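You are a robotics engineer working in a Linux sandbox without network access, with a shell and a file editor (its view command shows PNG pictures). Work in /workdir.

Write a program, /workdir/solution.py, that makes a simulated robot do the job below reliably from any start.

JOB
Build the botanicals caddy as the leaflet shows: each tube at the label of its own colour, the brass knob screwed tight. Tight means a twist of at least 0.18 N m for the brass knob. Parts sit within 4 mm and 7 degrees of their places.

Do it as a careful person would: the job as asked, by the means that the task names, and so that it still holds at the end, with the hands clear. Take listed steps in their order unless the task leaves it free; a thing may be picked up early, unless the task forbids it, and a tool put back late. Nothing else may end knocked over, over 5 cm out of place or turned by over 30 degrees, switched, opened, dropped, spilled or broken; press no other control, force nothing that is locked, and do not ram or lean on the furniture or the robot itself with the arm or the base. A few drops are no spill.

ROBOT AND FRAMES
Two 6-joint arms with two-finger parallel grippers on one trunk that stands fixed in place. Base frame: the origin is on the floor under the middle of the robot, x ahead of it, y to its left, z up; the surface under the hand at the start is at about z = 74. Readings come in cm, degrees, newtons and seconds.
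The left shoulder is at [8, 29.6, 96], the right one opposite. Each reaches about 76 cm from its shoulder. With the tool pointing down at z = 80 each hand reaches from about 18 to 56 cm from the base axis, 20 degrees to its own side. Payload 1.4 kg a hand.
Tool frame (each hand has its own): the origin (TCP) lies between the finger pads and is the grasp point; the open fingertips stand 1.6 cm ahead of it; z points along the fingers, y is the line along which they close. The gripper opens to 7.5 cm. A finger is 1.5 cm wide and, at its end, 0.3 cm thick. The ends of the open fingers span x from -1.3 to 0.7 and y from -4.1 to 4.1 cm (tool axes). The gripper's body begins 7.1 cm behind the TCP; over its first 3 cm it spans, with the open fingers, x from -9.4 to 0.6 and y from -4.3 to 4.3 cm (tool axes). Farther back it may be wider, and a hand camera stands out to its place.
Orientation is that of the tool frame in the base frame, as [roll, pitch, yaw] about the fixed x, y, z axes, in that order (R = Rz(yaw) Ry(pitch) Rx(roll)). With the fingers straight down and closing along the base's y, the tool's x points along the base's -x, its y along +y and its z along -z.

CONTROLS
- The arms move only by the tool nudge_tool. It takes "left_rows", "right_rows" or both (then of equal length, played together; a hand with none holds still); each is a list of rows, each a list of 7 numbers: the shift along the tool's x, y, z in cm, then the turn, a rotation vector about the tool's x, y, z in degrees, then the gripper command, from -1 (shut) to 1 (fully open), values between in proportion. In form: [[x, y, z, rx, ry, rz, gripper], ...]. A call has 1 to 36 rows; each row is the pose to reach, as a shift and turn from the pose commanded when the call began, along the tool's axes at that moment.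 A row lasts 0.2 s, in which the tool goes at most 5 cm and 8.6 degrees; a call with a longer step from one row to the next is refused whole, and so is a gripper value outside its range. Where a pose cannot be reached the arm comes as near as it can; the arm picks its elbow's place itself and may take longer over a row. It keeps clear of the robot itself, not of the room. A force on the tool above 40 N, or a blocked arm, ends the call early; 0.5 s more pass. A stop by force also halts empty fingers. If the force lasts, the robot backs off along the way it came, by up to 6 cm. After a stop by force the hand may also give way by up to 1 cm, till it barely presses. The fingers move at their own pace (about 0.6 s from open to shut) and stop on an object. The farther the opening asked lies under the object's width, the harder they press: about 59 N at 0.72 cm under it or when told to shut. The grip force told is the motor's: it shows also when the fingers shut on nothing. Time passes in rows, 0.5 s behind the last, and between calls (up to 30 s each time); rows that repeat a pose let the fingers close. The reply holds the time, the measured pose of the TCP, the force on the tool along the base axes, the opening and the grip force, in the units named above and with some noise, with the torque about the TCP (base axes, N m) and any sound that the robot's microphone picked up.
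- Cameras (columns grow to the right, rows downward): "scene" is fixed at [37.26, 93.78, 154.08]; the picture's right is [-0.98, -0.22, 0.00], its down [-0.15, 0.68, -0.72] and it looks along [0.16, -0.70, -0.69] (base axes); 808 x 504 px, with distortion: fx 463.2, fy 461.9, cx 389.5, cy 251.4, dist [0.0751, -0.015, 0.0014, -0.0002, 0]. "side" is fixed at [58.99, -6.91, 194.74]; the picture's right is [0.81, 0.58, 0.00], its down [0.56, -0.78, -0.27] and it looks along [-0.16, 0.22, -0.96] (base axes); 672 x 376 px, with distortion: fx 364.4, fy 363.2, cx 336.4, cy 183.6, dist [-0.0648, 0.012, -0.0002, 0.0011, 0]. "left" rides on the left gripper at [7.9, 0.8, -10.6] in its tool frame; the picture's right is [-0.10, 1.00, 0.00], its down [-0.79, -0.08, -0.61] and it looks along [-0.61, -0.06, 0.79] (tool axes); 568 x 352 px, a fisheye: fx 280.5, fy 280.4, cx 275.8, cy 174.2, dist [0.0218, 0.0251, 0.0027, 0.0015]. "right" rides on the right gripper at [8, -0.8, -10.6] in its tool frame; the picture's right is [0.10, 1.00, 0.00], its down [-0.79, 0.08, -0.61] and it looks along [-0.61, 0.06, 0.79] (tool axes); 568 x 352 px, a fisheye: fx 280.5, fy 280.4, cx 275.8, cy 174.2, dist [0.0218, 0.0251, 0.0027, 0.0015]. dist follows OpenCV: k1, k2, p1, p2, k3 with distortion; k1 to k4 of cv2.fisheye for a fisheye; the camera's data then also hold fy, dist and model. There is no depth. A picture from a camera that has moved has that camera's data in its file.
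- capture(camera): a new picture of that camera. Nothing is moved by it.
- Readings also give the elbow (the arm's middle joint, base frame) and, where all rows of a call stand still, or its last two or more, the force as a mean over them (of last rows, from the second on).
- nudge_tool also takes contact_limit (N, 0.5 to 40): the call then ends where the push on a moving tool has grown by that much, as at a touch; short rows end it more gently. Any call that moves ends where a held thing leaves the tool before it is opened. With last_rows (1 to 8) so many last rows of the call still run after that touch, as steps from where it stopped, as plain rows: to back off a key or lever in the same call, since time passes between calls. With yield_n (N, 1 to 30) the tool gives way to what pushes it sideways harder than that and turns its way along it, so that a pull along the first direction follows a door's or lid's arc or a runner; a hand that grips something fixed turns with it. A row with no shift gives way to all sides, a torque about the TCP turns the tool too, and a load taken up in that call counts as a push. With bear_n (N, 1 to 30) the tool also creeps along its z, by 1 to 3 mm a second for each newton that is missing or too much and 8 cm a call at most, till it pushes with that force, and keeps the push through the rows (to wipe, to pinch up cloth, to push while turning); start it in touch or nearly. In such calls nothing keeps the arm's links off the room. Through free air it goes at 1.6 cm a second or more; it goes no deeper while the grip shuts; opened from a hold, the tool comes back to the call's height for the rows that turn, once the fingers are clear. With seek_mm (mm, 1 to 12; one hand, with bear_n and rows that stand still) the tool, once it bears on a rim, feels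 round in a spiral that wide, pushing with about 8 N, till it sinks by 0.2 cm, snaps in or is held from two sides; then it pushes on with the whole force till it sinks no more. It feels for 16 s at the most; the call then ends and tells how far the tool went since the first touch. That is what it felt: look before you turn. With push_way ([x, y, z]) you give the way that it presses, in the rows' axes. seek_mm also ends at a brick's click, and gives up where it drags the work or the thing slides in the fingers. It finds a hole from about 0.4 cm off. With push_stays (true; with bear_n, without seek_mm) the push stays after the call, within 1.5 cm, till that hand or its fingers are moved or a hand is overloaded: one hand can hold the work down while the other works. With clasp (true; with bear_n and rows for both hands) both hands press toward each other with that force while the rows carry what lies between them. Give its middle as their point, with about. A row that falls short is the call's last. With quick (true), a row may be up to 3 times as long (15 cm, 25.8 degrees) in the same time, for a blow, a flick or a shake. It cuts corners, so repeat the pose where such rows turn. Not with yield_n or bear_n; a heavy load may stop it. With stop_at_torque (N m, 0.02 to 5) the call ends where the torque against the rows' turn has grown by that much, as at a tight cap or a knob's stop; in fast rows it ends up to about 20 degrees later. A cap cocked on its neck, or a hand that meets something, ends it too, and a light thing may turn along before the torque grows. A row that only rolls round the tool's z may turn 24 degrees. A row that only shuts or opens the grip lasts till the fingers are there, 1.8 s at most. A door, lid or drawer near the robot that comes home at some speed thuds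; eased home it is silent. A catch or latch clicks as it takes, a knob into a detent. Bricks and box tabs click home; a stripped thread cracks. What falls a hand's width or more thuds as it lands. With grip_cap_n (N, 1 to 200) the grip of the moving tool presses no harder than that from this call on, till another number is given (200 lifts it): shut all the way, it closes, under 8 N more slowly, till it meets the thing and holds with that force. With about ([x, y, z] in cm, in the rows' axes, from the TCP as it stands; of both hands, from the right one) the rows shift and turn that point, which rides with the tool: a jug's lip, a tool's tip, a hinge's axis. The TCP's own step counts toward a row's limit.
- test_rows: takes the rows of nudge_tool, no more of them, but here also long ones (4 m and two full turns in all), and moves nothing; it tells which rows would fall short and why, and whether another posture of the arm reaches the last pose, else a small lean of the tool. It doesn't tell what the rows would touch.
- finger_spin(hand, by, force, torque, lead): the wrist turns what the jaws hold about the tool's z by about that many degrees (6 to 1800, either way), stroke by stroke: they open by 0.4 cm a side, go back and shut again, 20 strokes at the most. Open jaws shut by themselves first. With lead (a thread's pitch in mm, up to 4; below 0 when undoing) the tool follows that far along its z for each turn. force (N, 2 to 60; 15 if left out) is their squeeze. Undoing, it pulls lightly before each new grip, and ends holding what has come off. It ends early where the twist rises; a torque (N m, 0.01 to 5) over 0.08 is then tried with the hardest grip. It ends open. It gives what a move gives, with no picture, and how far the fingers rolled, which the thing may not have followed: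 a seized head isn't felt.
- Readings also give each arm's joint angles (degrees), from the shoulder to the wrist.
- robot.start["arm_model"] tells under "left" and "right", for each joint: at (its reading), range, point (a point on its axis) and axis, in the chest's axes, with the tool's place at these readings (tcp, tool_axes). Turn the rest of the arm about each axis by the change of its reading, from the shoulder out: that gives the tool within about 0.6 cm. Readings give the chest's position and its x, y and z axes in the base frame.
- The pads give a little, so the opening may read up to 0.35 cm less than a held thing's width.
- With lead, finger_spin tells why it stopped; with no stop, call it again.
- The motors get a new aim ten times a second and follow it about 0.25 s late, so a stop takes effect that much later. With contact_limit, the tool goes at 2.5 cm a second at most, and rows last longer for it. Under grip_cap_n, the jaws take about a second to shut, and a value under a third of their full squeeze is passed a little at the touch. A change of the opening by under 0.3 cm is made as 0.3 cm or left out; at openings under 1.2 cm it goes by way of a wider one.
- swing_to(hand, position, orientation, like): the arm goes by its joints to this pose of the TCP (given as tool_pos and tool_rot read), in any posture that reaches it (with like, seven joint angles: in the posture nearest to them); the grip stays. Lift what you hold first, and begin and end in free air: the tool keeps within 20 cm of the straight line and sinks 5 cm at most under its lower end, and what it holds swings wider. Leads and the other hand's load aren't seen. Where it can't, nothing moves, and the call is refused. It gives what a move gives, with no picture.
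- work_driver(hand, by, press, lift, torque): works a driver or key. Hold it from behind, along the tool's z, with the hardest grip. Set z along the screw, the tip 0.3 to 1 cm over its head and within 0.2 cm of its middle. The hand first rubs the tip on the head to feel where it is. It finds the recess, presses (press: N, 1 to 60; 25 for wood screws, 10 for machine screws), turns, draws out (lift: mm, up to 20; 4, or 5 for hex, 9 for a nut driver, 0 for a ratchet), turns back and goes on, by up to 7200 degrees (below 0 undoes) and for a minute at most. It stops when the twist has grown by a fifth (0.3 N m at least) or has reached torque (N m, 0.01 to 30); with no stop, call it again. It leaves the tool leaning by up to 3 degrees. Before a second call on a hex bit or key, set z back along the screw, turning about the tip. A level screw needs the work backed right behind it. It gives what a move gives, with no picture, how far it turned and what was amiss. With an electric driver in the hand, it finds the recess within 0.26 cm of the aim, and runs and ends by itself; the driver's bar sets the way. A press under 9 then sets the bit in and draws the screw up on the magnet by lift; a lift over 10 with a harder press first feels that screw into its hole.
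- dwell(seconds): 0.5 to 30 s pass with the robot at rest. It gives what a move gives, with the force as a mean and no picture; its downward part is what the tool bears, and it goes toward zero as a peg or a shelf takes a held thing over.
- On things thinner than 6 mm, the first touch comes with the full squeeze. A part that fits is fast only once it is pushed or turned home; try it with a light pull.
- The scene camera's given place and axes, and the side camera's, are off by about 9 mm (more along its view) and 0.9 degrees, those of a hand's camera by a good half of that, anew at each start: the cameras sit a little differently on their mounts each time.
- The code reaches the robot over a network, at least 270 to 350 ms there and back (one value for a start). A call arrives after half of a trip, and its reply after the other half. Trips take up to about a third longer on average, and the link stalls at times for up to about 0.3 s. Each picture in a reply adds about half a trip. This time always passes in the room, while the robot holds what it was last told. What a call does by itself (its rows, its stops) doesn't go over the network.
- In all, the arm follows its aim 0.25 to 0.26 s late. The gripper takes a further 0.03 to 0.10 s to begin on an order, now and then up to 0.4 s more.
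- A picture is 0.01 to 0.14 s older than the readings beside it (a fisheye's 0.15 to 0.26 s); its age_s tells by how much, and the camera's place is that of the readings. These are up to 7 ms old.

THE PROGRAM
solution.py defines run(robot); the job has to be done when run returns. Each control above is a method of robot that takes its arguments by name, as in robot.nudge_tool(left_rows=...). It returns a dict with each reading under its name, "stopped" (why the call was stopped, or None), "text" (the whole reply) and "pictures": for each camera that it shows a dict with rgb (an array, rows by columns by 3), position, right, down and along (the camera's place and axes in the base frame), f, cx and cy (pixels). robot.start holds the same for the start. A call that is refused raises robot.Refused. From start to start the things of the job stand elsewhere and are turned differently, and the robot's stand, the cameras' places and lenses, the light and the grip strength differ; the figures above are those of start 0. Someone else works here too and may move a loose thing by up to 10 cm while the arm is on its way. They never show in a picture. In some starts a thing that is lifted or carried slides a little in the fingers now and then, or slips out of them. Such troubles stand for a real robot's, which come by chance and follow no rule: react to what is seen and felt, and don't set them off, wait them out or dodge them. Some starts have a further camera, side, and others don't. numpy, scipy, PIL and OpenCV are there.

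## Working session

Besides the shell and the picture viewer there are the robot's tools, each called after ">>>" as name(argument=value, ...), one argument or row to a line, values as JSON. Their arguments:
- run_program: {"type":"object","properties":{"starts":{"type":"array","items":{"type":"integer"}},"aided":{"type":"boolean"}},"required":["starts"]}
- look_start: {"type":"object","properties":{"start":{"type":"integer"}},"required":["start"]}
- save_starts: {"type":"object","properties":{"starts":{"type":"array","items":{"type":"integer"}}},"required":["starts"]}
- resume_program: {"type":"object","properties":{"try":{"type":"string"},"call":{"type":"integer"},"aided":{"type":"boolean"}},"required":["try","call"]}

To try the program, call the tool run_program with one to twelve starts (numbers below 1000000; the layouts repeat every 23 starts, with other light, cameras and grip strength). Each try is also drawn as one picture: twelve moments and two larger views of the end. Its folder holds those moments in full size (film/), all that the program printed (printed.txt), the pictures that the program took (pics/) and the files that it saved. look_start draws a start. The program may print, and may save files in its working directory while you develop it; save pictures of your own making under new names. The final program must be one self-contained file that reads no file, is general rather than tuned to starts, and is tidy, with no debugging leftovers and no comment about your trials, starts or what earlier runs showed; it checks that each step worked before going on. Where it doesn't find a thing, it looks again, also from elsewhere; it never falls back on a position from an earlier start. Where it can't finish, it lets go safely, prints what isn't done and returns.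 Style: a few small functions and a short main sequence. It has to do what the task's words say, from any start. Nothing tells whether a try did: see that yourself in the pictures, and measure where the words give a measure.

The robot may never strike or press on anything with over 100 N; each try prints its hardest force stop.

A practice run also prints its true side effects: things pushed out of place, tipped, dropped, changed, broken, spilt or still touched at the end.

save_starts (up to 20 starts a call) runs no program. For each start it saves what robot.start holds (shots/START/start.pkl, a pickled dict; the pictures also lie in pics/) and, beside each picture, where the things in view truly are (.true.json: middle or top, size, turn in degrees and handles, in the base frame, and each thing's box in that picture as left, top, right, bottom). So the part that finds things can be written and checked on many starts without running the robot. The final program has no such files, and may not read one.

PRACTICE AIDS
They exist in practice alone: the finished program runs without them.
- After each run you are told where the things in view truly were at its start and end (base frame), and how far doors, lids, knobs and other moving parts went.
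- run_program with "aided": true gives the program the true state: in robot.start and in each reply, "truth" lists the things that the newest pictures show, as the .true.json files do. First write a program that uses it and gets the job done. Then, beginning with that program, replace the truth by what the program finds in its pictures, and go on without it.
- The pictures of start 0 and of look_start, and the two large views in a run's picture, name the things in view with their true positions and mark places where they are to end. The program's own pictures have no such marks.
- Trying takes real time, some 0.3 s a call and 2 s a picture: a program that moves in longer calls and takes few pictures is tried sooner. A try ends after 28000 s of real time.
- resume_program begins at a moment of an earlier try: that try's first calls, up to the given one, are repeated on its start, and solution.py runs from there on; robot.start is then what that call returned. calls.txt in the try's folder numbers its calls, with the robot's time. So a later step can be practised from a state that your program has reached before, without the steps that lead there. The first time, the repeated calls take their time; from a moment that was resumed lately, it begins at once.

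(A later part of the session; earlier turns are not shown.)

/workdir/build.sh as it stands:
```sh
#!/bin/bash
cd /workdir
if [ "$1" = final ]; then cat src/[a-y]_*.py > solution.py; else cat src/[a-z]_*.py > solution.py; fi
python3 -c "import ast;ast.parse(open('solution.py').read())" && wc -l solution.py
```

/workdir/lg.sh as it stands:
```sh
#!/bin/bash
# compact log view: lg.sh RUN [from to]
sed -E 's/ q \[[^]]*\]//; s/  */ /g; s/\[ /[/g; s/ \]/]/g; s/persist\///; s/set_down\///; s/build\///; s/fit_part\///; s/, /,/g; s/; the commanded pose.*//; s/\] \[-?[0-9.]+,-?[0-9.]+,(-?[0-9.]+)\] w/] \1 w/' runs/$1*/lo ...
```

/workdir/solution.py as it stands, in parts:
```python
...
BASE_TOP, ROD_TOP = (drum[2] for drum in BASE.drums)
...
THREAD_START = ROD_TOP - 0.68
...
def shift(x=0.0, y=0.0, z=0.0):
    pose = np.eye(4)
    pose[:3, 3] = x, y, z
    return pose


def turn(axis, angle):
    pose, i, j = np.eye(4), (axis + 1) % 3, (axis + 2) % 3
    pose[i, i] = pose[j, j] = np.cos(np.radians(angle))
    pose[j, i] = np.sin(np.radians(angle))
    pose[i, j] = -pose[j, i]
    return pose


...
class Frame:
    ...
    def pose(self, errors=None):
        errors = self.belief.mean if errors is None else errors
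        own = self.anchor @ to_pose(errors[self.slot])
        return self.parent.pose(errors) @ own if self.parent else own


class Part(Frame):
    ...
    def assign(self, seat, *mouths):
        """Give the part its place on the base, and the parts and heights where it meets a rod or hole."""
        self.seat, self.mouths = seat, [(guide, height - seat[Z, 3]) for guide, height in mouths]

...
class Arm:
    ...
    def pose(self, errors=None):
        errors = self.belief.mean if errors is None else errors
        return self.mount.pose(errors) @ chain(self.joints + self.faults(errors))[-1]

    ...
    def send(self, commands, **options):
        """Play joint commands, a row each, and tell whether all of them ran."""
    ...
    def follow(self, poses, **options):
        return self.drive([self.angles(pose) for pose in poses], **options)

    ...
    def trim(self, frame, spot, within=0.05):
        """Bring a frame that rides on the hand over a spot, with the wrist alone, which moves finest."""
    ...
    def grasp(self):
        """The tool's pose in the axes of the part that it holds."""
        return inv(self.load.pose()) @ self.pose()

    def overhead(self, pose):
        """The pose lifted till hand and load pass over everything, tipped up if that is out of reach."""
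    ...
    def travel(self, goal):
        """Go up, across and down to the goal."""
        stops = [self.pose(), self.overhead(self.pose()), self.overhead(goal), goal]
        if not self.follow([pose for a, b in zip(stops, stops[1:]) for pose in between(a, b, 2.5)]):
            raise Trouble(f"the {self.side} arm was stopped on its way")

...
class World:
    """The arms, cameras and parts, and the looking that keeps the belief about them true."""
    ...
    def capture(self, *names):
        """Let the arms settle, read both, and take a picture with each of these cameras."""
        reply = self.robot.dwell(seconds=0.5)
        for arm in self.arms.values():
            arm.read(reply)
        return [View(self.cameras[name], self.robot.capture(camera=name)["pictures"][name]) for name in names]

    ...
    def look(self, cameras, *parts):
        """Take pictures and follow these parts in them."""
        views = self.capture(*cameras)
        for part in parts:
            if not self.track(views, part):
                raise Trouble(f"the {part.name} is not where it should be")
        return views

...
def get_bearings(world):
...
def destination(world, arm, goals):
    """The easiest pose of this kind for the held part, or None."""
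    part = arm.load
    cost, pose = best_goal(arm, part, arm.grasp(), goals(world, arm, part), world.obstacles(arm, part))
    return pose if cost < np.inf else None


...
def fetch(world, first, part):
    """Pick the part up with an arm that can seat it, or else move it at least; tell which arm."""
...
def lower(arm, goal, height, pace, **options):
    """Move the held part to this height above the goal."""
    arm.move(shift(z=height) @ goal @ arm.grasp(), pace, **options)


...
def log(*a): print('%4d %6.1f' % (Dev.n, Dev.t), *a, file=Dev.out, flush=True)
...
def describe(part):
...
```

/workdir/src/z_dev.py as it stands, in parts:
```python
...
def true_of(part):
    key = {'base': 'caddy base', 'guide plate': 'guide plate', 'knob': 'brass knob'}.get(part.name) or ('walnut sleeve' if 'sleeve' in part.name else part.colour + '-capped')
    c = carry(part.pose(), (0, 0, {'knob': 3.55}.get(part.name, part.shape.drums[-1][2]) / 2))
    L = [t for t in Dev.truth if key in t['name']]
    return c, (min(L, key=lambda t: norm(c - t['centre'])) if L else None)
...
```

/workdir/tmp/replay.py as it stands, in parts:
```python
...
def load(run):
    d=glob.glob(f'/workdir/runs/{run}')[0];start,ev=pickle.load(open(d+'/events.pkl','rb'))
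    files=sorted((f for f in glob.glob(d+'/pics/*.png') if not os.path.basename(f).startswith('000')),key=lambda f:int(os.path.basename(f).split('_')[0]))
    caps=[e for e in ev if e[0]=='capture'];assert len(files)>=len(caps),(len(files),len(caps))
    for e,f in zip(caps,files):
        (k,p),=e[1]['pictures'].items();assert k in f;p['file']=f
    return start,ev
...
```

```bash
cd /workdir; cp -r src bak/src016; grep -n 'PLAN left knob' runs/016_start102/log.txt; ./lg.sh 016_start102 425 575 | grep -v 'trim' | cut -c1-135
```

```text
336: 417  757.3 PLAN left knob cost 4.9 tilt 55
 425 773.4 l fasten/tighten/fetch/pick_up/take/grip 1 [67.9 21.3 76.8] F [-2.9,0.3,0.9] -0.01 w 3.08
 426 776.0 l fasten/tighten/fetch/pick_up/move 9 [67.1 21.4 78.3] miss [-0.87 0.16 -1.55] F [1.2,0.7,-3.5] -0.04 w 3.08
 427 781.4 l fasten/tighten/travel 23 [62.8 -2.1 91.9] miss [-0.07 0.32 -0.86] F [-5.5,2.9,-2.3] -0.05 w 3.08
 430 782.9 track base ok 64 59 64 60 59 64 at [63.03 -3.04 81.13] tilt 0.0 | err [0.03 0.36 0.03] tt 0 yawerr 0.2
 430 782.9 track knob ok 53 44 62 0 45 56 at [63.01 -2.22 90.84] tilt 1.3 | err [-0.02 0.12 0.01] tt 1
 431 786.6 l fasten/tighten/enter/lower/move 4 [62.7 -2.6 91.2] miss [-0.17 0.33 -0.98] F [-2.3,1.1,1.8] 0.03 w 3.08
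 434 788.0 track base ok 63 59 63 58 59 62 at [63.02 -3.03 81.13] tilt 0.0 | err [0.02 0.37 0.03] tt 0 yawerr 0.2
 434 788.0 track knob ok 50 37 60 0 39 52 at [62.8 -2.69 90.05] tilt 1.2 | err [-0.01 0.14 0.03] tt 1
 435 791.5 l fasten/tighten/enter/lower/move 4 [62.6 -2.7 91.2] miss [-0.23 0.19 -0.2] F [4.5,-2.4,-1.7] 0.03 w 3.08
 440 799.6 l fasten/tighten/enter/lower/move 12 [62.9 -3. 90.8] miss [0.02 -0.18 1.07] F [-1.9,1.2,3.9] -0.01 w 3.1
 443 800.9 track base ok 63 59 62 58 59 61 at [63.01 -3.01 81.12] tilt 0.0 | err [0.01 0.39 0.02] tt 0 yawerr 0.2
 444 804.9 l fasten/tighten/enter/lower/move 7 [62.9 -3.1 93.3] miss [0.07 -0.01 0.46] F [-0.9,0.6,-2.6] 0.05 w 3.1
 445 806.7 l fasten/tighten/enter/lower/move 5 [62.7 -3. 91.5] miss [-0.12 0.07 -0.61] F [1.6,-0.2,0.0] 0.02 w 3.1
 448 808.0 track base ok 61 59 62 59 59 61 at [63.01 -3. 81.12] tilt 0.0 | err [0.01 0.4 0.02] tt 0 yawerr 0.2
 448 808.0 track knob ok 50 0 58 0 0 58 at [62.75 -3.01 90.31] tilt 0.8 | err [0.05 0.08 0.09] tt 3
 449 811.3 l fasten/tighten/enter/lower/move 3 [62.7 -2.9 91.4] miss [-0.14 -0.01 -0.07] F [5.0,-3.2,-2.0] -0.04 w 3.1
 453 817.9 l fasten/tighten/enter/lower/move 11 [63.2 -3.2 90.9] miss [0.35 -0.31 1.18] F [0.9,-0.5,3.0] 0.02 w 3.1
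 456 819.2 track base ok 61 58 60 58 59 60 at [63. -3. 81.12] tilt 0.0 | err [0. 0.4 0.02] tt 0 yawerr 0.2
 457 823.1 l fasten/tighten/enter/lower/move 7 [63. -3. 93.1] miss [0.13 -0.11 0.3] F [0.2,-0.6,-3.0] -0.01 w 3.1
 458 824.7 l fasten/tighten/enter/lower/move 4 [63. -3.1 92.3] miss [0.11 -0.23 0.24] F [4.3,-2.6,-0.4] -0.02 w 3.1
 461 826.0 track base ok 67 58 67 58 59 65 at [62.99 -2.99 81.12] tilt 0.0 | err [-0.01 0.41 0.02] tt 0 yawerr 0.2
 461 826.0 track knob ok 39 0 52 36 39 49 at [62.94 -3.03 91.16] tilt 8.0 | err [-0.05 0.06 0.03] tt 7
 462 829.7 l fasten/tighten/enter/lower/move 5 [63. -3. 91.5] miss [0.01 -0.06 -0.06] F [4.2,-1.6,-0.4] -0.04 w 3.1
 467 837.7 l fasten/tighten/enter/lower/move 12 [63. -3.1 90.9] miss [0.08 -0.01 1.15] F [-4.0,2.5,3.2] -0.01 w 3.08
 470 839.0 track base ok 63 59 61 59 58 64 at [63. -2.99 81.12] tilt 0.0 | err [0. 0.51 0.02] tt 0 yawerr 0.2
 471 842.7 l fasten/tighten/enter/lower/move 6 [63.2 -3.2 93.3] miss [0.26 -0.08 0.52] F [4.2,-2.0,-2.6] 0.03 w 3.08
 472 844.5 l fasten/tighten/enter/lower/move 5 [62.7 -3. 91.7] miss [-0.06 0.13 -0.43] F [0.1,-0.1,-0.3] 0.03 w 3.08
 475 845.8 track base ok 66 59 66 58 59 63 at [63. -2.98 81.12] tilt 0.0 | err [0. 0.52 0.02] tt 0 yawerr 0.2
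 475 845.8 track knob ok 46 36 50 37 37 48 at [62.76 -3.05 90.53] tilt 0.7 | err [-0.04 0.03 0.11] tt 3
 476 849.1 l fasten/tighten/enter/lower/move 4 [62.8 -3. 91.2] miss [-0.25 -0.17 -0.19] F [-2.3,-0.1,0.0] 0.0 w 3.08
 480 855.7 l fasten/tighten/enter/lower/move 11 [63.4 -2.9 91.] miss [0.4 -0.11 1.37] F [-1.3,0.8,0.5] 0.05 w 3.08
 483 857.0 track base ok 63 59 63 58 58 59 at [62.99 -2.99 81.12] tilt 0.0 | err [-0.01 0.51 0.02] tt 0 yawerr 0.2
 484 860.5 l fasten/tighten/enter/lower/move 6 [63.3 -2.7 93.5] miss [0.27 0.07 0.73] F [1.0,-0.6,-3.1] 0.02 w 3.08
 485 862.4 l fasten/tighten/enter/lower/move 5 [63.1 -2.5 92.1] miss [0. 0.15 -0.01] F [-1.1,0.6,0.6] -0.02 w 3.08
 488 863.6 track base ok 67 59 66 59 59 67 at [62.99 -2.99 81.12] tilt 0.0 | err [-0.01 0.51 0.02] tt 0 yawerr 0.2
 488 863.6 track knob ok 45 44 47 41 46 46 at [63.14 -2.54 90.97] tilt 0.3 | err [-0.05 0.04 0.05] tt 2
 489 867.2 l fasten/tighten/enter/lower/move 5 [62.7 -3. 91.1] miss [-0.03 -0.02 -0.28] F [-3.2,1.9,-1.4] -0.08 w 3.1
 490 870.0 l fasten/tighten/enter/lower/move 10 [62.9 -3.1 90.8] miss [0.21 -0.15 1.21] F [-0.8,0.6,2.8] -0.04 w 3.1
 493 871.3 track base ok 60 58 60 58 58 60 at [62.99 -2.98 81.12] tilt 0.0 | err [-0.01 0.52 0.02] tt 0 yawerr 0.2
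 494 874.9 l fasten/tighten/enter/lower/move 6 [62.9 -3.2 93.3] miss [0.3 0.03 0.57] F [0.8,-1.5,-3.1] -0.01 w 3.1
 495 876.7 l fasten/tighten/enter/lower/move 5 [63.2 -3. 92.5] miss [0.26 -0.02 0.43] F [-0.5,-0.3,-0.4] 0.03 w 3.1
 498 878.0 track base ok 69 59 69 59 59 69 at [62.98 -2.96 81.12] tilt 0.0 | err [-0.02 0.54 0.02] tt 0 yawerr 0.2
 498 878.0 track knob ok 47 40 49 37 41 47 at [63.21 -3.06 91.43] tilt 0.5 | err [0.03 0. 0.11] tt 2
 499 881.8 l fasten/tighten/enter/lower/move 6 [63. -3. 91.2] miss [-0.13 0.13 -0.18] F [-1.1,-0.8,-0.4] 0.05 w 3.1
 502 887.2 l fasten/tighten/enter/lower/move 11 [63.2 -3.2 90.9] miss [-0.05 -0.23 1.25] F [-4.0,2.5,4.1] 0.0 w 3.1
 505 888.5 track base ok 62 59 62 59 59 62 at [62.99 -2.99 81.12] tilt 0.0 | err [-0.01 0.51 0.02] tt 0 yawerr 0.2
 506 892.0 l fasten/tighten/enter/lower/move 6 [63.3 -3.2 93.1] miss [0.19 -0.01 0.33] F [-0.3,0.1,-3.3] 0.04 w 3.1
 507 893.6 l fasten/tighten/enter/lower/move 4 [62.8 -2.9 91.8] miss [-0.11 0.09 -0.18] F [5.1,-2.4,-1.5] -0.07 w 3.1
 510 894.9 track base ok 64 59 65 58 59 64 at [62.98 -2.99 81.12] tilt 0.0 | err [-0.02 0.51 0.02] tt 0 yawerr 0.2
 510 894.9 track knob ok 46 0 55 0 33 52 at [62.77 -2.82 90.66] tilt 5.0 | err [-0.01 -0.03 0.04] tt 5
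 511 898.3 l fasten/tighten/enter/lower/move 4 [62.7 -2.8 91.5] miss [-0.02 0.06 0.03] F [3.3,-3.4,-1.3] 0.04 w 3.1
 514 903.9 l fasten/tighten/enter/lower/move 12 [63. -2.9 90.8] miss [0.1 -0.28 1.15] F [-5.0,2.5,1.0] 0.01 w 3.1
 517 905.2 track base ok 69 59 70 59 59 69 at [62.99 -2.98 81.12] tilt 0.0 | err [-0.01 0.52 0.02] tt 0 yawerr 0.2
 518 908.8 l fasten/tighten/enter/lower/move 6 [62.9 -2.9 93.2] miss [0.1 -0.13 0.46] F [2.6,-1.6,-3.5] -0.03 w 3.1
 519 910.4 l fasten/tighten/enter/lower/move 4 [63.2 -3.1 92.7] miss [0.19 -0.32 0.6] F [-5.7,3.1,-0.4] -0.03 w 3.1
 522 911.6 track base ok 72 59 73 59 59 72 at [62.98 -2.99 81.12] tilt 0.0 | err [-0.02 0.51 0.02] tt 0 yawerr 0.2
 522 911.6 track knob ok 51 44 54 39 45 50 at [63.38 -3.02 91.53] tilt 0.8 | err [-0. -0.04 0.01] tt 1
 523 915.5 l fasten/tighten/enter/lower/move 7 [62.9 -2.9 91.2] miss [0.05 0.26 -0.28] F [1.0,-0.6,-1.1] -0.03 w 3.1
 528 923.1 l fasten/tighten/enter/lower/move 10 [63.1 -3.4 91.1] miss [0.38 -0.23 1.43] F [0.0,0.7,1.3] -0.02 w 3.1
 531 924.4 track base ok 69 59 68 59 59 69 at [62.99 -2.97 81.12] tilt 0.0 | err [-0.01 0.53 0.02] tt 0 yawerr 0.2
 532 928.0 l fasten/tighten/enter/lower/move 6 [62.9 -3.5 93.3] miss [0.13 -0.31 0.5] F [-0.1,0.8,-3.2] 0.0 w 3.1
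 532 928.0 TROUBLE the knob doesn't go in
 533 934.8 l fasten/recover/survey/go_lookout/travel 30 [28.3 32. 98.2] miss [0.49 0.02 0.61] F [1.7,-0.1,0.2] 0.04 w 3.08
 534 940.0 r fasten/recover/survey/go_lookout/travel 22 [27.2 -32. 97.7] miss [-0.51 -0.01 0.14] F [1.3,0.9,0.3] 0.07 w 7.48
 539 941.4 track base ok 70 64 55 53 70 64 56 53 54 54 64 69 at [62.99 -3.01 81.12] tilt 0.0 | err [-0.01 0.49 0.02] tt 0 yawerr 0.2
 540 949.4 r fasten/tighten/go_watch/travel 22 [56.4 -20.3 92.7] miss [0.35 0.15 0.24] F [-5.3,-0.5,-1.4] -0.07 w 7.48
 541 955.9 l fasten/tighten/travel 28 [63. -2.9 95.7] miss [-0.01 -0.22 0.48] F [-5.0,4.3,-2.5] -0.01 w 3.08
 544 957.1 track base ok 0 57 0 57 57 0 at [62.99 -3.01 81.12] tilt 0.0 | err [-0.01 0.49 0.02] tt 0 yawerr 0.1
 544 957.1 track knob ok 51 0 53 0 0 53 at [63.11 -2.87 94.66] tilt 0.6 | err [0.02 0.04 0.13] tt 1
 545 961.3 l fasten/tighten/enter/lower/move 9 [63. -3. 92.] miss [0.05 0.03 -0.02] F [0.5,0.7,-0.5] -0.07 w 3.08
 548 962.6 track base ok 72 58 72 58 58 73 at [62.99 -3.01 81.12] tilt 0.0 | err [-0.01 0.49 0.02] tt 0 yawerr 0.2
 548 962.6 track knob ok 52 40 55 35 40 52 at [63.02 -3. 90.93] tilt 0.1 | err [-0.07 0. 0.11] tt 0
 549 965.9 l fasten/tighten/enter/lower/move 4 [62.9 -3.1 91.5] miss [0.02 -0.05 0.08] F [3.0,-1.8,0.3] -0.06 w 3.08
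 554 973.3 l fasten/tighten/enter/lower/move 9 [63. -3. 90.4] miss [0.12 0.19 0.72] F [-4.8,2.4,3.2] -0.04 w 3.1
 557 974.6 track base ok 63 57 62 56 57 63 at [63.01 -3. 81.12] tilt 0.0 | err [0.01 0.5 0.02] tt 0 yawerr 0.2
 558 977.4 l fasten/tighten/lower/move 3 [63. -3. 90.5] miss [0.05 0.04 0.15] F [-0.6,-0.5,-1.0] -0.02 w 3.1
 559 978.4 l fasten/tighten/let_go/grip 1 [63. -3.1 90.4] F [-1.6,-0.2,-0.4] 0.08 w 4.2
 560 980.6 l fasten/tighten/let_go/move 7 [63.3 -3.4 93.6] miss [0.37 -0.3 0.27] F [-1.8,0.5,-2.1] 0.07 w 4.2
 563 981.9 track base ok 49 53 47 54 54 50 at [63. -3.01 81.12] tilt 0.0 | err [-0. 0.49 0.02] tt 0 yawerr 0.2
 563 981.9 track knob ok 50 35 50 34 36 50 at [62.96 -3.02 89.38] tilt 0.3 | err [-0.04 -0.01 0.06] tt 0
 564 988.7 r fasten/tighten/go_lookout/travel 22 [27.7 -31.8 97.6] miss [-0.04 0.1 -0.] F [1.4,0.7,0.8] 0.02 w 7.48
 565 991.5 l fasten/tighten/travel 10 [63. -3.1 94.7] miss [0.5 -0.23 1.38] F [8.5,-6.3,0.7] 0.0 w 4.99
 567 992.8 track base ok 54 55 at [62.99 -3.01 81.12] tilt 0.0 | err [-0.01 0.49 0.02] tt 0 yawerr 0.2
 568 995.7 l fasten/tighten/stroke/move 7 [62.5 -3.2 90.7] miss [0.06 -0.14 0.48] F [1.3,-1.4,0.6] 0.0 w 4.99
 569 997.4 l fasten/tighten/stroke/grip 1 [62.5 -3.2 90.6] F [-2.0,0.7,1.4] 0.0 w 3.08
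 570 999.0 l fasten/tighten/stroke 4 [62.5 -3.2 90.6] miss [0.25 0.07 0.56] F [1.4,-1.9,2.2] 0.08 w 3.08
 571 1002.4 l fasten/tighten/stroke 13 [62.8 -2.7 90.6] miss [-0.07 -0.17 0.46] F [-7.4,1.6,-1.3] 0.06 w 3.08
 572 1003.6 l fasten/tighten/stroke/grip 1 [62.9 -2.6 90.5] F [-5.9,2.7,0.2] 0.06 w 4.99
 573 1008.4 l fasten/tighten/stroke/move 20 [62.8 -2.7 90.4] miss [0.14 0.15 0.3] F [-8.7,6.8,-1.1] -0.07 w 4.99
```

```bash
cd /workdir; ./lg.sh 016_start114 100 150 | grep -v 'track [a-z]* tube' | cut -c1-175
```

```text
 101 204.7 track base ok 79 75 79 75 76 79 at [54.83 -5.01 81.11] tilt 0.0 | err [1.13 0.29 0.01] tt 0 yawerr 0.6
 101 204.7 track guide plate ok 82 77 82 76 77 82 at [54.76 -5.02 81.47] tilt 0.1 | err [0.04 -0.01 0.05] tt 0 yawerr 0.4
 101 204.7 PLAN left sleeve cost 7.5 tilt 40
 102 213.5 l stack_rod/fetch/pick_up/travel 30 [27.3 22.7 83.7] miss [0.37 -0.25 0.07] F [1.4,0.7,1.4] -0.02 w 4.56
 104 214.8 track sleeve ok 83 83 at [28.11 24.71 76.12] tilt 0.0 | err [-0.22 0.02 0.01] tt 0
 105 216.6 l stack_rod/fetch/pick_up/move 7 [27.3 22.6 83.5] miss [-0.43 -1.56 4.47] F [-0.9,-1.1,2.5] -0.01 w 4.56
 105 216.6 !! None ["left hand out of reach,approached as far as the arm can: row 2 (row 2: the arm would meet the robot's body; short by 0.8 cm and 0.0 degrees)"]
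 107 217.9 track sleeve ok 82 83 at [28.11 24.72 76.13] tilt 0.0 | err [-0.22 0.03 0.01] tt 0
 108 219.7 l stack_rod/fetch/pick_up/move 18 [27.3 22.6 83.4] miss [-0.42 -1.57 5.97] F [-0.1,-0.5,1.8] 0.0 w 4.56
 108 219.7 !! None ["left hand out of reach,approached as far as the arm can: row 2 (row 2: the arm would meet the robot's body; short by 0.6 cm and 0.0 degrees)"]
 108 219.7 TROUBLE the hand doesn't get to the sleeve
 109 226.0 l stack_rod/recover/survey/go_lookout/travel 27 [27.5 32.2 97.2] miss [-0.19 0.14 -0.24] F [-2.1,-0.4,-1.4] -0.01 w 4.56
 110 231.2 r stack_rod/recover/survey/go_lookout/travel 22 [27.8 -31.9 97.5] miss [0.1 0.02 0.02] F [2.3,0.3,1.2] 0.01 w 7.51
 115 232.6 track base ok 75 77 76 69 75 77 76 69 69 77 77 75 at [54.8 -5. 81.11] tilt 0.0 | err [1.1 0.3 0.01] tt 0 yawerr 0.6
 115 232.6 track sleeve ok 53 50 81 80 55 48 80 80 82 81 50 50 at [28.09 24.7 76.13] tilt 0.0 | err [-0.19 -0.01 0.01] tt 0
 115 232.6 track knob ok 72 0 41 73 71 40 42 73 73 42 45 70 at [38.25 28.41 75.81] tilt 0.1 | err [-0.13 -0. -0.] tt 0
 116 244.5 l stack_rod/recover/inspect/travel 25 [26.9 28.3 82.3] miss [-0.25 0.34 -0.25] F [0.7,0.3,2.0] -0.01 w 7.45
 121 245.9 find sleeve at [28.07 24.47 76.12] tilt 0.3 | err [-0.21 -0.2 0.01] tt 0
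 122 258.5 r stack_rod/fetch/go_watch/travel 22 [47.7 -22.4 92.6] miss [-0.18 -0.07 -0.06] F [-3.5,-0.1,-1.3] -0.01 w 7.51
 122 258.5 PLAN left sleeve cost 8.7 tilt 40
 123 264.1 l stack_rod/fetch/pick_up/travel 39 [26.6 25.4 92.6] miss [0.51 1.79 9.29] F [1.7,-0.6,2.3] -0.03 w 4.56
 123 264.1 !! None ["left hand out of reach,approached as far as the arm can: row 22 (row 22: the arm would meet the robot's body; short by 0.2 cm and 4.0 degrees)"]
 123 264.1 TROUBLE the left arm was stopped on its way
 124 267.4 l stack_rod/recover/survey/go_lookout/travel 12 [27.6 31.8 97.6] miss [-0.17 -0.1 0.13] F [-2.4,-0.1,-2.4] 0.05 w 4.56
 125 272.6 r stack_rod/recover/survey/go_lookout/travel 22 [27.7 -31.8 97.6] miss [-0.05 0.15 0.12] F [2.6,0.3,1.2] 0.02 w 7.51
 130 274.0 track base ok 75 77 75 68 75 77 75 68 68 75 77 75 at [54.77 -5.02 81.11] tilt 0.0 | err [1.07 0.28 0.01] tt 0 yawerr 0.7
 130 274.0 track sleeve ok 60 49 80 81 62 48 80 79 81 81 50 61 at [28.05 24.58 76.12] tilt 0.2 | err [-0.2 -0.09 0.01] tt 0
 130 274.0 track knob ok 69 0 42 74 69 0 42 74 76 42 0 69 at [38.23 28.34 75.81] tilt 0.1 | err [-0.13 -0.03 0.] tt 0
 131 286.8 l stack_rod/recover/inspect/travel 24 [25.8 21.9 82.3] miss [-0.06 -0.38 -0.33] F [-0.3,0.5,1.8] -0.03 w 7.45
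 136 288.1 find sleeve at [28.07 24.7 76.08] tilt 0.5 | err [-0.18 0.02 -0.03] tt 0
 137 300.9 r stack_rod/fetch/go_watch/travel 22 [47.9 -22.3 92.6] miss [0.08 0.07 -0.05] F [-3.8,0.0,-1.0] -0.02 w 7.51
 137 300.9 PLAN left sleeve cost 9.1 tilt 45
 139 311.6 l stack_rod/fetch/pick_up/travel 43 [27.7 26.9 83.1] miss [0.07 0.07 -0.04] F [-0.2,-0.3,1.8] 0.0 w 4.56
 141 312.9 track sleeve ok 87 90 at [28.07 24.67 76.12] tilt 0.7 | err [-0.18 -0.01 0.01] tt 0
 142 315.8 l stack_rod/fetch/pick_up/move 7 [28. 25.6 78.8] miss [0.05 0.31 -0.12] F [-0.1,0.6,0.7] -0.02 w 4.56
 144 317.1 track sleeve ok 91 92 at [28.08 24.66 76.11] tilt 0.8 | err [-0.17 -0.03 0.] tt 0
 145 319.8 l stack_rod/fetch/pick_up/move 6 [28.1 25. 77.3] miss [0.09 -0.13 -0.1] F [0.0,-0.2,2.1] 0.05 w 4.56
 146 321.0 l stack_rod/fetch/pick_up/trim 2 [28. 25.1 77.2] miss [0.05 -0.07 0.] F [-0.3,-0.7,0.8] -0.04 w 4.56
 147 322.8 l stack_rod/fetch/pick_up/take/grip 1 [28. 25.1 77.2] F [-0.5,0.3,0.9] -0.02 w 2.13
 148 325.2 l stack_rod/fetch/pick_up/move 8 [28.8 25.2 80.7] miss [0.82 0.1 0.43] F [0.9,0.8,-2.4] -0.02 w 2.13
 149 331.9 l stack_rod/travel 29 [54.3 -4.3 93.9] miss [-0.01 0.48 0.48] F [-4.4,3.0,-1.2] -0.04 w 2.13
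```

```bash
cd /workdir/tmp; cat > tr.py <<'E'
"""tr.py run name from to: true offsets of a part from the base at each capture"""
import pickle,sys,numpy as np,glob
np.set_printoptions(suppress=True,precision=2)
s,ops=pickle.load(open(glob.glob('../runs/%s/ops.pkl'%sys.argv[1])[0],'rb'))
for o in ops:
    if o[0]=='capture' and int(sys.argv[3])<=o[3]<=int(sys.argv[4]):
        T=o[2];b=next(t for t in T if 'caddy base' in t['name'])
        print(o[3],[(str(np.subtract(t['centre'],[*b['centre'][:2],0])),t['tilt']) for t in T if sys.argv[2] in t['name']])
E
python3 tr.py 016_start102 knob 430 565; cd ..; ./lg.sh 016_start102 435 468 | grep -E 'trim|lower' | cut -c1-135; grep -E '^ *(439|440|452|453|466|467|554) ' runs/016_start102/log.txt | cut -c1-200
```

```text
430 [('[ 0.   0.7 90.8]', 1)]
434 [('[-0.2  0.2 90. ]', 1)]
443 [('[ 0.1 -0.2 89.7]', 1)]
448 [('[-0.3 -0.1 90.2]', 3)]
456 [('[ 0.3 -0.3 89.8]', 6)]
461 [('[ 0.  -0.1 91.1]', 7)]
470 [('[ 0.1 -0.1 89.8]', 1)]
475 [('[-0.2 -0.1 90.4]', 3)]
483 [('[ 0.6  0.1 90. ]', 0)]
488 [('[ 0.2  0.4 90.9]', 2)]
493 [('[ 0.1 -0.1 89.8]', 1)]
498 [('[ 0.2 -0.1 91.3]', 2)]
505 [('[ 0.3 -0.1 89.8]', 4)]
510 [('[-0.2  0.2 90.6]', 5)]
517 [('[ 0.1  0.  89.8]', 1)]
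522 [('[ 0.4  0.  91.5]', 1)]
531 [('[ 0.3 -0.6 90. ]', 2)]
539 [('[-35.6  35.2  97.3]', 55)]
544 [('[ 0.1  0.1 94.5]', 1)]
548 [('[ 0.1  0.  90.8]', 0)]
557 [('[ 0.   0.  89.3]', 0)]
563 [('[ 0.   0.  89.3]', 0)]
 435 791.5 l fasten/tighten/enter/lower/move 4 [62.6 -2.7 91.2] miss [-0.23 0.19 -0.2] F [4.5,-2.4,-1.7] 0.03 w 3.08
 436 792.8 l fasten/tighten/enter/trim 2 [62.7 -2.9 91.4] miss [-0.11 -0.02 -0.11] F [1.8,-1.0,-1.5] 0.01 w 3.08
 437 794.0 l fasten/tighten/enter/trim 2 [62.8 -3. 91.5] miss [-0.08 0.01 -0.02] F [5.7,-3.1,-0.3] 0.0 w 3.08
 438 795.2 l fasten/tighten/enter/trim 2 [62.8 -2.9 91.5] miss [-0.07 0.02 -0.1] F [0.4,-0.4,-1.7] -0.05 w 3.08
 439 796.4 l fasten/tighten/enter/trim 2 [62.9 -3. 91.5] miss [0.11 0.03 0.02] F [1.4,0.4,-2.2] 0.0 w 3.08
 440 799.6 l fasten/tighten/enter/lower/move 12 [62.9 -3. 90.8] miss [0.02 -0.18 1.07] F [-1.9,1.2,3.9] -0.01 w 3.1
 444 804.9 l fasten/tighten/enter/lower/move 7 [62.9 -3.1 93.3] miss [0.07 -0.01 0.46] F [-0.9,0.6,-2.6] 0.05 w 3.1
 445 806.7 l fasten/tighten/enter/lower/move 5 [62.7 -3. 91.5] miss [-0.12 0.07 -0.61] F [1.6,-0.2,0.0] 0.02 w 3.1
 449 811.3 l fasten/tighten/enter/lower/move 3 [62.7 -2.9 91.4] miss [-0.14 -0.01 -0.07] F [5.0,-3.2,-2.0] -0.04 w 3.1
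 450 812.5 l fasten/tighten/enter/trim 2 [62.7 -2.9 91.4] miss [-0.11 0.06 -0.1] F [1.0,-0.8,-2.4] -0.04 w 3.1
 451 813.7 l fasten/tighten/enter/trim 2 [62.8 -2.9 91.4] miss [-0.03 0.01 -0.06] F [1.7,-1.8,-2.0] -0.03 w 3.1
 452 814.9 l fasten/tighten/enter/trim 2 [62.8 -2.9 91.4] miss [-0.02 0.02 -0.03] F [-1.2,0.2,-2.4] -0.01 w 3.1
 453 817.9 l fasten/tighten/enter/lower/move 11 [63.2 -3.2 90.9] miss [0.35 -0.31 1.18] F [0.9,-0.5,3.0] 0.02 w 3.1
 457 823.1 l fasten/tighten/enter/lower/move 7 [63. -3. 93.1] miss [0.13 -0.11 0.3] F [0.2,-0.6,-3.0] -0.01 w 3.1
 458 824.7 l fasten/tighten/enter/lower/move 4 [63. -3.1 92.3] miss [0.11 -0.23 0.24] F [4.3,-2.6,-0.4] -0.02 w 3.1
 462 829.7 l fasten/tighten/enter/lower/move 5 [63. -3. 91.5] miss [0.01 -0.06 -0.06] F [4.2,-1.6,-0.4] -0.04 w 3.1
 463 830.9 l fasten/tighten/enter/trim 2 [62.8 -3. 91.1] miss [-0.25 0.03 -0.33] F [1.9,-2.1,-2.0] 0.08 w 3.1
 464 832.1 l fasten/tighten/enter/trim 2 [62.8 -3.2 91.4] miss [-0.11 -0.12 -0.] F [2.4,-0.6,-1.8] 0.01 w 3.1
 465 833.3 l fasten/tighten/enter/trim 2 [62.8 -3.1 91.4] miss [0.04 0.16 -0.04] F [-1.5,0.9,-1.5] 0.04 w 3.1
 466 834.5 l fasten/tighten/enter/trim 2 [63. -3.2 91.6] miss [0.05 -0.12 0.17] F [2.9,-2.4,-1.4] -0.04 w 3.1
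 467 837.7 l fasten/tighten/enter/lower/move 12 [63. -3.1 90.9] miss [0.08 -0.01 1.15] F [-4.0,2.5,3.2] -0.01 w 3.08
 439  796.4 l fasten/persist/tighten/set_down/enter/trim 2 [62.9 -3.  91.5] miss [0.11 0.03 0.02] q [ 0.1 -0.1  0.4 -0.7  0.2  0.1] F [1.4, 0.4, -2.2] [-0.03, 0.0, 0.0] w 3.08
 440  799.6 l fasten/persist/tighten/set_down/enter/lower/move 12 [62.9 -3.  90.8] miss [ 0.02 -0.18  1.07] q [-0.2 -0.7 -0.6  0.6 -0.2 -0.1] F [-1.9, 1.2, 3.9] [0.14, 0.18, -0.01] w 3.1
 452  814.9 l fasten/persist/tighten/set_down/enter/trim 2 [62.8 -2.9 91.4] miss [-0.02  0.02 -0.03] q [ 0.  -0.1  0.1 -0.1  0.1  0. ] F [-1.2, 0.2, -2.4] [0.04, 0.01, -0.01] w 3.1
 453  817.9 l fasten/persist/tighten/set_down/enter/lower/move 11 [63.2 -3.2 90.9] miss [ 0.35 -0.31  1.18] q [-0.1 -0.4 -0.8 -0.4 -0.1  0. ] F [0.9, -0.5, 3.0] [0.15, 0.14, 0.02] w 3.1
 466  834.5 l fasten/persist/tighten/set_down/enter/trim 2 [63.  -3.2 91.6] miss [ 0.05 -0.12  0.17] q [-0.1 -0.   0.  -0.4 -0.1 -0. ] F [2.9, -2.4, -1.4] [0.01, 0.08, -0.04] w 3.1
 467  837.7 l fasten/persist/tighten/set_down/enter/lower/move 12 [63.  -3.1 90.9] miss [ 0.08 -0.01  1.15] q [-0.  -1.  -0.2  0.4 -0.2 -0.2] F [-4.0, 2.5, 3.2] [0.09, 0.17, -0.01] w 3.08
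 554  973.3 l fasten/persist/tighten/set_down/enter/lower/move 9 [63.  -3.  90.4] miss [0.12 0.19 0.72] q [ 0.1 -0.5 -0.6  0.9 -0.5 -0.1] F [-4.8, 2.4, 3.2] [-0.23, 0.14, -0.04] w 3.1
```

```bash
cd /workdir; cat > tmp/x_stir.py <<'E'

def _run(robot):
    world = World(robot); left, right = world.arms.values(); arm = left
    get_bearings(world)
    part = world.knob; part.assign(shift(z=THREAD_START), (world.base, ROD_TOP))
    fetch(world, arm, part); goal = destination(world, arm, seats)
    arm.travel(arm.overhead(goal @ arm.grasp())); world.look(world.arms, world.base, part)
    seat = inv(world.base.pose()) @ destination(world, arm, seats); top = part.mouths[0][1]
    res = {}
    k = 0
    for rep in range(4):
      for r in (0.1, 0.25, 0.4):
        for method in (0.2, 0.4, 'deep', 'seek'):
            k += 1
            lower(arm, world.base.pose() @ seat, top + 1.0, 0.6)
            world.look(world.arms, world.base, part)
            g0 = world.base.pose() @ seat; goal = shift(*r * turn(Z, 90 * rep + 20)[:3, X]) @ g0
            lower(arm, goal, top + 0.4, 0.3); arm.trim(part, goal[:3, 3], 0.05)
            lower(arm, goal, top - 1.4, 0.2, free=False)
            z1 = (part.pose() - g0)[:3, 3]
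            if z1[2] > top - 0.45:
                if method == 'deep': lower(arm, goal, top - 3.0, 0.3, free=False)
                elif method == 'seek':
                    arm.send([arm.command] * 2, bear_n=8, seek_mm=5, push_way=(-arm.pose()[Z, :3]).tolist()); log(arm.reply['text'][-400:])
                else:
                    t = np.arange(1, 25) / 24
                    arm.follow([shift(s.real, s.imag, top - 1.4) @ goal @ arm.grasp() for s in method * np.sin(np.pi * t) * np.exp(6j * np.pi * t)], free=False)
            z2 = (part.pose() - g0)[:3, 3]
            world.capture('right')
            log('RESULT', r, rep, method, z1, z2, describe(part))
            res.setdefault((method, r), []).append('%.1f>%.1f' % (z1[2], z2[2]))
            lower(arm, goal, top + 1.8, 0.5, free=False)
    for k in sorted(res, key=str): print(k, *res[k])
E
./build.sh; cat tmp/x_stir.py >> solution.py
```

```text
1354 solution.py
```

>>> run_program(
  starts=[102],
  aided=true,
)

```text
start 102: the program ran to its end; ended at 1208 s after 674 calls; force stops 0; side effects: bc knob is still touched; picture: runs/017_start102/film.png
truly, at the start (base frame, cm): marble caddy base middle [63.0, -3.4, 81.1], turned -179.0 degrees; walnut sleeve middle [33.0, 34.0, 76.1], turned -118.0 degrees; walnut sleeve middle [52.1, 41.4, 76.1], turned 126.0 degrees; bamboo guide plate middle [51.5, 21.8, 75.2], turned -103.0 degrees; blue-capped pea flower tube middle [36.6, -22.4, 79.8], turned -96.0 degrees; red-capped hibiscus tube middle [59.6, -24.1, 79.8], turned -139.0 degrees; yellow-capped chamomile tube middle [34.8, -17.1, 79.8], turned -78.0 degrees; purple-capped lavender tube middle [62.7, -19.4, 79.8], turned -121.0 degrees; green-capped mint tube middle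 [33.0, -11.8, 79.8], turned -60.0 degrees; pink-capped rose tube middle [38.4, -27.7, 79.8], turned -51.0 degrees; orange-capped calendula tube middle [56.5, -28.7, 79.8], turned -94.0 degrees; brass knob middle [68.2, 20.8, 75.8], turned -75.0 degrees; bamboo tube holder middle [35.7, -19.7, 75.3], turned -71.0 degrees; bamboo tube holder middle [59.6, -24.1, 75.3], turned -123.0 degrees
truly, at the end (base frame, cm): marble caddy base middle [29.8, 14.5, 81.1], turned -149.0 degrees; walnut sleeve middle [33.0, 34.0, 76.1], turned -118.0 degrees; walnut sleeve middle [52.1, 41.4, 76.1], turned 126.0 degrees; bamboo guide plate middle [51.5, 22.7, 75.2], turned -106.0 degrees; blue-capped pea flower tube middle [36.6, -22.4, 79.8], turned -96.0 degrees; red-capped hibiscus tube middle [59.6, -24.1, 79.8], turned -139.0 degrees; yellow-capped chamomile tube middle [34.8, -17.1, 79.8], turned -78.0 degrees; purple-capped lavender tube middle [62.7, -19.4, 79.8], turned -121.0 degrees; green-capped mint tube middle [33.0, -11.8, 79.8], turned -60.0 degrees; pink-capped rose tube middle [38.4, -27.7, 79.8], turned -51.0 degrees; orange-capped calendula tube middle [56.5, -28.7, 79.8], turned -94.0 degrees; brass knob middle [29.7, 12.6, 92.8], turned -60.0 degrees; bamboo tube holder middle [59.6, -24.1, 75.3], turned -123.0 degrees; bamboo tube holder middle [35.7, -19.7, 75.3], turned -71.0 degrees; leaflet middle [84.9, 3.8, 87.3], turned -90.0 degrees
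('deep', 0.1) 0.6>0.4 -7.6>-7.6 -6.4>-6.4 0.1>0.1
('deep', 0.25) 0.5>0.3 -8.0>-8.0 0.6>0.6 -0.6>-0.6
('deep', 0.4) 0.5>0.4 -6.5>-6.5 -0.1>-0.1 -0.8>-0.8
('seek', 0.1) 0.4>-0.0 -7.6>-7.6 -2.8>-2.8 -0.6>-0.6
('seek', 0.25) 0.0>0.0 -8.2>-8.2 -0.1>-0.1 -0.5>-0.5
('seek', 0.4) 0.6>-4.6 -4.7>-4.7 0.1>0.1 -0.8>-0.8
(0.2, 0.1) 0.5>0.5 -7.8>-7.8 -8.0>-8.0 0.1>0.1
(0.2, 0.25) 0.6>0.6 -7.8>-7.8 -0.9>-0.9 -0.5>-0.5
(0.2, 0.4) 0.6>0.7 -8.2>-8.2 0.0>0.0 -0.8>-0.8
(0.4, 0.1) 0.6>0.7 -7.4>-7.4 -4.8>-4.8 0.0>0.0
(0.4, 0.25) 0.6>0.7 -7.9>-7.9 -3.3>-3.3 -0.7>-0.7
(0.4, 0.4) 0.7>0.7 -7.1>-7.1 -0.0>-0.0 -0.8>-0.8
```

```bash
cd /workdir; ./lg.sh 017_start102 | grep -E 'RESULT|!!|felt|sank|sink' | head -24 | cut -c1-200; grep -E '!!' runs/017_start102/log.txt | head -3 | cut -c1-500; cd tmp; python3 tr.py 017_start102 knob 50 250 | awk 'NR%2==0' | head -20
```

```text
 66 146.9 RESULT 0.1 0 0.2 [0.16 -0.08 0.51] [0.15 -0.1 0.52] at [63.08 -3.08 89.89] tilt 1.0 | err [0.03 0.12 -0.05] tt 2
 78 167.4 RESULT 0.1 0 0.4 [0.22 0. 0.56] [0.49 -0.22 0.69] at [63.4 -3.2 90.] tilt 2.0 | err [0.03 0.11 -0.04] tt 3
 92 187.9 RESULT 0.1 0 deep [0.28 -0.06 0.59] [0.67 -0.3 0.44] at [63.57 -3.29 89.79] tilt 3.3 | err [0.2 0.05 -0.16] tt 5
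 101 207.0 !! stopped in row 2 (left hand): it sank and bears again,or is held from two sides
 103 208.2 RESULT 0.1 0 seek [0.12 0.06 0.4] [0.52 -0.21 -0.05] at [63.31 -3.1 89.28] tilt 7.7 | err [0.32 0.03 -0.06] tt 0
 115 229.0 RESULT 0.25 0 0.2 [0.62 -0.04 0.61] [0.7 0. 0.61] at [62.99 -2.93 89.98] tilt 2.0 | err [-0.05 0.05 -0.06] tt 3
 128 250.8 RESULT 0.25 0 0.4 [0.37 -0.07 0.6] [0.75 -0.19 0.69] at [63.01 -3.2 90.03] tilt 2.3 | err [0.08 0.01 -0.01] tt 2
 139 267.8 RESULT 0.25 0 deep [0.22 0. 0.48] [0.46 -0.12 0.33] at [62.75 -3.12 89.68] tilt 1.9 | err [0.22 0. -0.16] tt 3
 152 284.9 RESULT 0.25 0 seek [0.02 0.16 0.] [0.02 0.16 0.] at [62.37 -2.86 89.32] tilt 0.3 | err [0.04 0.16 -0.02] tt 0
 166 309.1 RESULT 0.4 0 0.2 [0.79 -0.06 0.61] [0.88 -0.11 0.68] at [63.1 -3.08 90.01] tilt 2.3 | err [-0.08 0.03 -0.03] tt 4
 180 332.4 RESULT 0.4 0 0.4 [0.85 -0.19 0.66] [0.96 -0.12 0.72] at [63.09 -3.12 90.05] tilt 2.4 | err [0.08 0.1 0.01] tt 4
 190 348.6 RESULT 0.4 0 deep [0.37 0.09 0.51] [0.61 -0.14 0.41] at [63.04 -3.27 89.74] tilt 3.7 | err [0.12 0.13 -0.3] tt 1
 202 377.8 !! None ['the left tool went since the first touch: [0.45,0.68,-3.53]']
 204 379.0 RESULT 0.4 0 seek [0.79 -0.02 0.62] [2.01 -0.25 -4.63] at [64.03 -3.15 84.68] tilt 7.4 | err [-0.29 -0.35 -0.16] tt 7
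 217 408.1 RESULT 0.1 1 0.2 [0. 0.11 -7.78] [0. 0.11 -7.78] at [61.22 -2.24 81.56] tilt 0.2 | err [-1.69 1.22 0.02] tt 1
 230 437.6 RESULT 0.1 1 0.4 [0.05 -0.22 -7.44] [0.05 -0.22 -7.44] at [59.39 -1.56 81.9] tilt 0.1 | err [-1.75 1. 0.06] tt 0
 243 466.9 RESULT 0.1 1 deep [0.29 -0.04 -7.62] [0.29 -0.04 -7.62] at [57.91 -0.5 81.72] tilt 0.2 | err [-1.5 0.85 0.08] tt 0
 256 496.6 RESULT 0.1 1 seek [0.35 -0.12 -7.64] [0.35 -0.12 -7.64] at [56.43 0.23 81.7] tilt 0.2 | err [-1.35 0.88 0.06] tt 0
 269 526.1 RESULT 0.25 1 0.2 [0.33 -0.04 -7.79] [0.33 -0.04 -7.79] at [54.89 1.12 81.52] tilt 0.2 | err [-1.38 0.97 0.08] tt 0
 282 555.7 RESULT 0.25 1 0.4 [0.42 0.13 -7.94] [0.42 0.13 -7.94] at [53.5 2.1 81.39] tilt 0.1 | err [-1.39 0.93 0.05] tt 0
 295 584.9 RESULT 0.25 1 deep [0.28 -0.08 -8.] [0.28 -0.08 -8.] at [51.87 2.77 81.33] tilt 0.1 | err [-1.41 0.83 0.09] tt 0
 308 613.8 RESULT 0.25 1 seek [0.32 0.23 -8.2] [0.32 0.23 -8.2] at [50.36 3.86 81.13] tilt 0.2 | err [-1.47 1.03 0.09] tt 0
 321 643.6 RESULT 0.4 1 0.2 [0.37 0.11 -8.2] [0.37 0.11 -8.2] at [48.84 4.61 81.14] tilt 0.0 | err [-1.43 0.91 -0.] tt 0
 334 672.6 RESULT 0.4 1 0.4 [0.76 -0.26 -7.08] [0.76 -0.26 -7.08] at [47.53 5.15 82.25] tilt 2.3 | err [-1.1 0.68 0.] tt 3
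 101  207.0    !! stopped in row 2 (left hand): it sank and bears again, or is held from two sides; the commanded pose is now the measured one ['the left tool went since the first touch: [-0.06, -0.02, -0.52]', 'stopped in row 2 (left hand): it sank and bears again, or is held from two sides; the commanded pose is now the measured one']
 202  377.8    !! None ['the left tool went since the first touch: [0.45, 0.68, -3.53]']
 397  808.4    !! None ['left hand out of reach, approached as far as the arm can: row 11 (row 11: joint 4 at its end (1 is at the shoulder); short by 0.3 cm and 1.0 degrees)']
59 [('[-0.5  0.  90.4]', 0)]
71 [('[ 0.   0.1 90.8]', 1)]
83 [('[ 0.1  0.1 91.2]', 1)]
97 [('[-0.3  0.1 90.6]', 9)]
108 [('[ 0.4  0.  90.4]', 1)]
120 [('[ 0.1  0.4 91. ]', 1)]
133 [('[ 0.1  0.1 91.1]', 0)]
144 [('[-0.1  0.1 91.1]', 5)]
157 [('[ 0.3  0.1 91.3]', 3)]
171 [('[ 0.4  0.3 91.2]', 2)]
185 [('[ 0.1  0.2 91. ]', 1)]
195 [('[-0.1  0.4 90.8]', 6)]
209 [('[ 2.   0.2 83.5]', 1)]
222 [('[ 1.7 -1.1 83.7]', 1)]
235 [('[ 1.7 -1.  84.6]', 0)]
248 [('[ 1.7 -0.9 84.7]', 0)]
```

```bash
cd /workdir; cat tmp/lag.py | head -30; sed -n '440,441p' runs/016_start102/calls.txt | cut -c1-400; ls runs/016_start102
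```

```text
from probe_lib import *
import cv2
def chain(h,q):
    sg=1 if h=='left' else -1
    p=np.array([6,30*sg,96.]);R=np.eye(3);P=[];A=[]
    for ax,s,a,l in ((2,-sg,q[0],(2,0,0)),(1,1,q[1],(0,0,26.4)),(1,1,q[2]-13.78,(0,0,25.22)),(1,1,q[3]+13.78,(0,0,7.4)),(0,-sg,(q[4]-90),(0,0,0)),(2,-sg,q[5],(4.4,0,16.65))):
        P.append(p);A.append(s*R[:,ax]);R=R@rot(ax,s*a);p=p+R@l
    return p,R,np.array(P),np.array(A)
im=np.full((6*170,1500,3),255,np.uint8)
for col,s in enumerate((2,3)):
  D=[]
  for l in pickle.load(open(f'../runs/005_start{s}/log.pkl','rb')):
    o=l['o'];h=l['h']
    if l['kind']=='go' and h=='left':
        q=ik(h,np.array(o[h+'_tool_pos']),Ro.from_euler('xyz',o[h+'_tool_rot'],degrees=True).as_matrix());qc=ik(h,l['cp'],l['cR'])
        p,R,P,A=chain(h,q);tau=np.cross(A,p-P)@o[h+'_force']/100+A@o[h+'_moment']
        D.append(np.r_[qc-q,np.degrees(tau/[80,80,80,10,10,10])])
  D=np.array(D);print(s,q.round(0),[np.polyfit(D[:,j],D[:,6+j],1).round(2) for j in range(6)])
  for j in range(6):
    y0=j*170+85
    for g in(-1,0,1):cv2.line(im,(col*750,y0+g*30),(col*750+740,y0+g*30),(200,200,200))
    for k,c in((j,(255,0,0)),(6+j,(0,0,255))):
        cv2.polylines(im,[np.int32(np.c_[col*750+np.arange(len(D))*8,y0-30*D[:,k]])],False,c)
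cv2.imwrite('a.png',im)
440 799.6 s nudge_tool
441 800.9 s dwell
calls.txt
film
film.png
log.txt
ops.pkl
pics
printed.txt
solution.py
```

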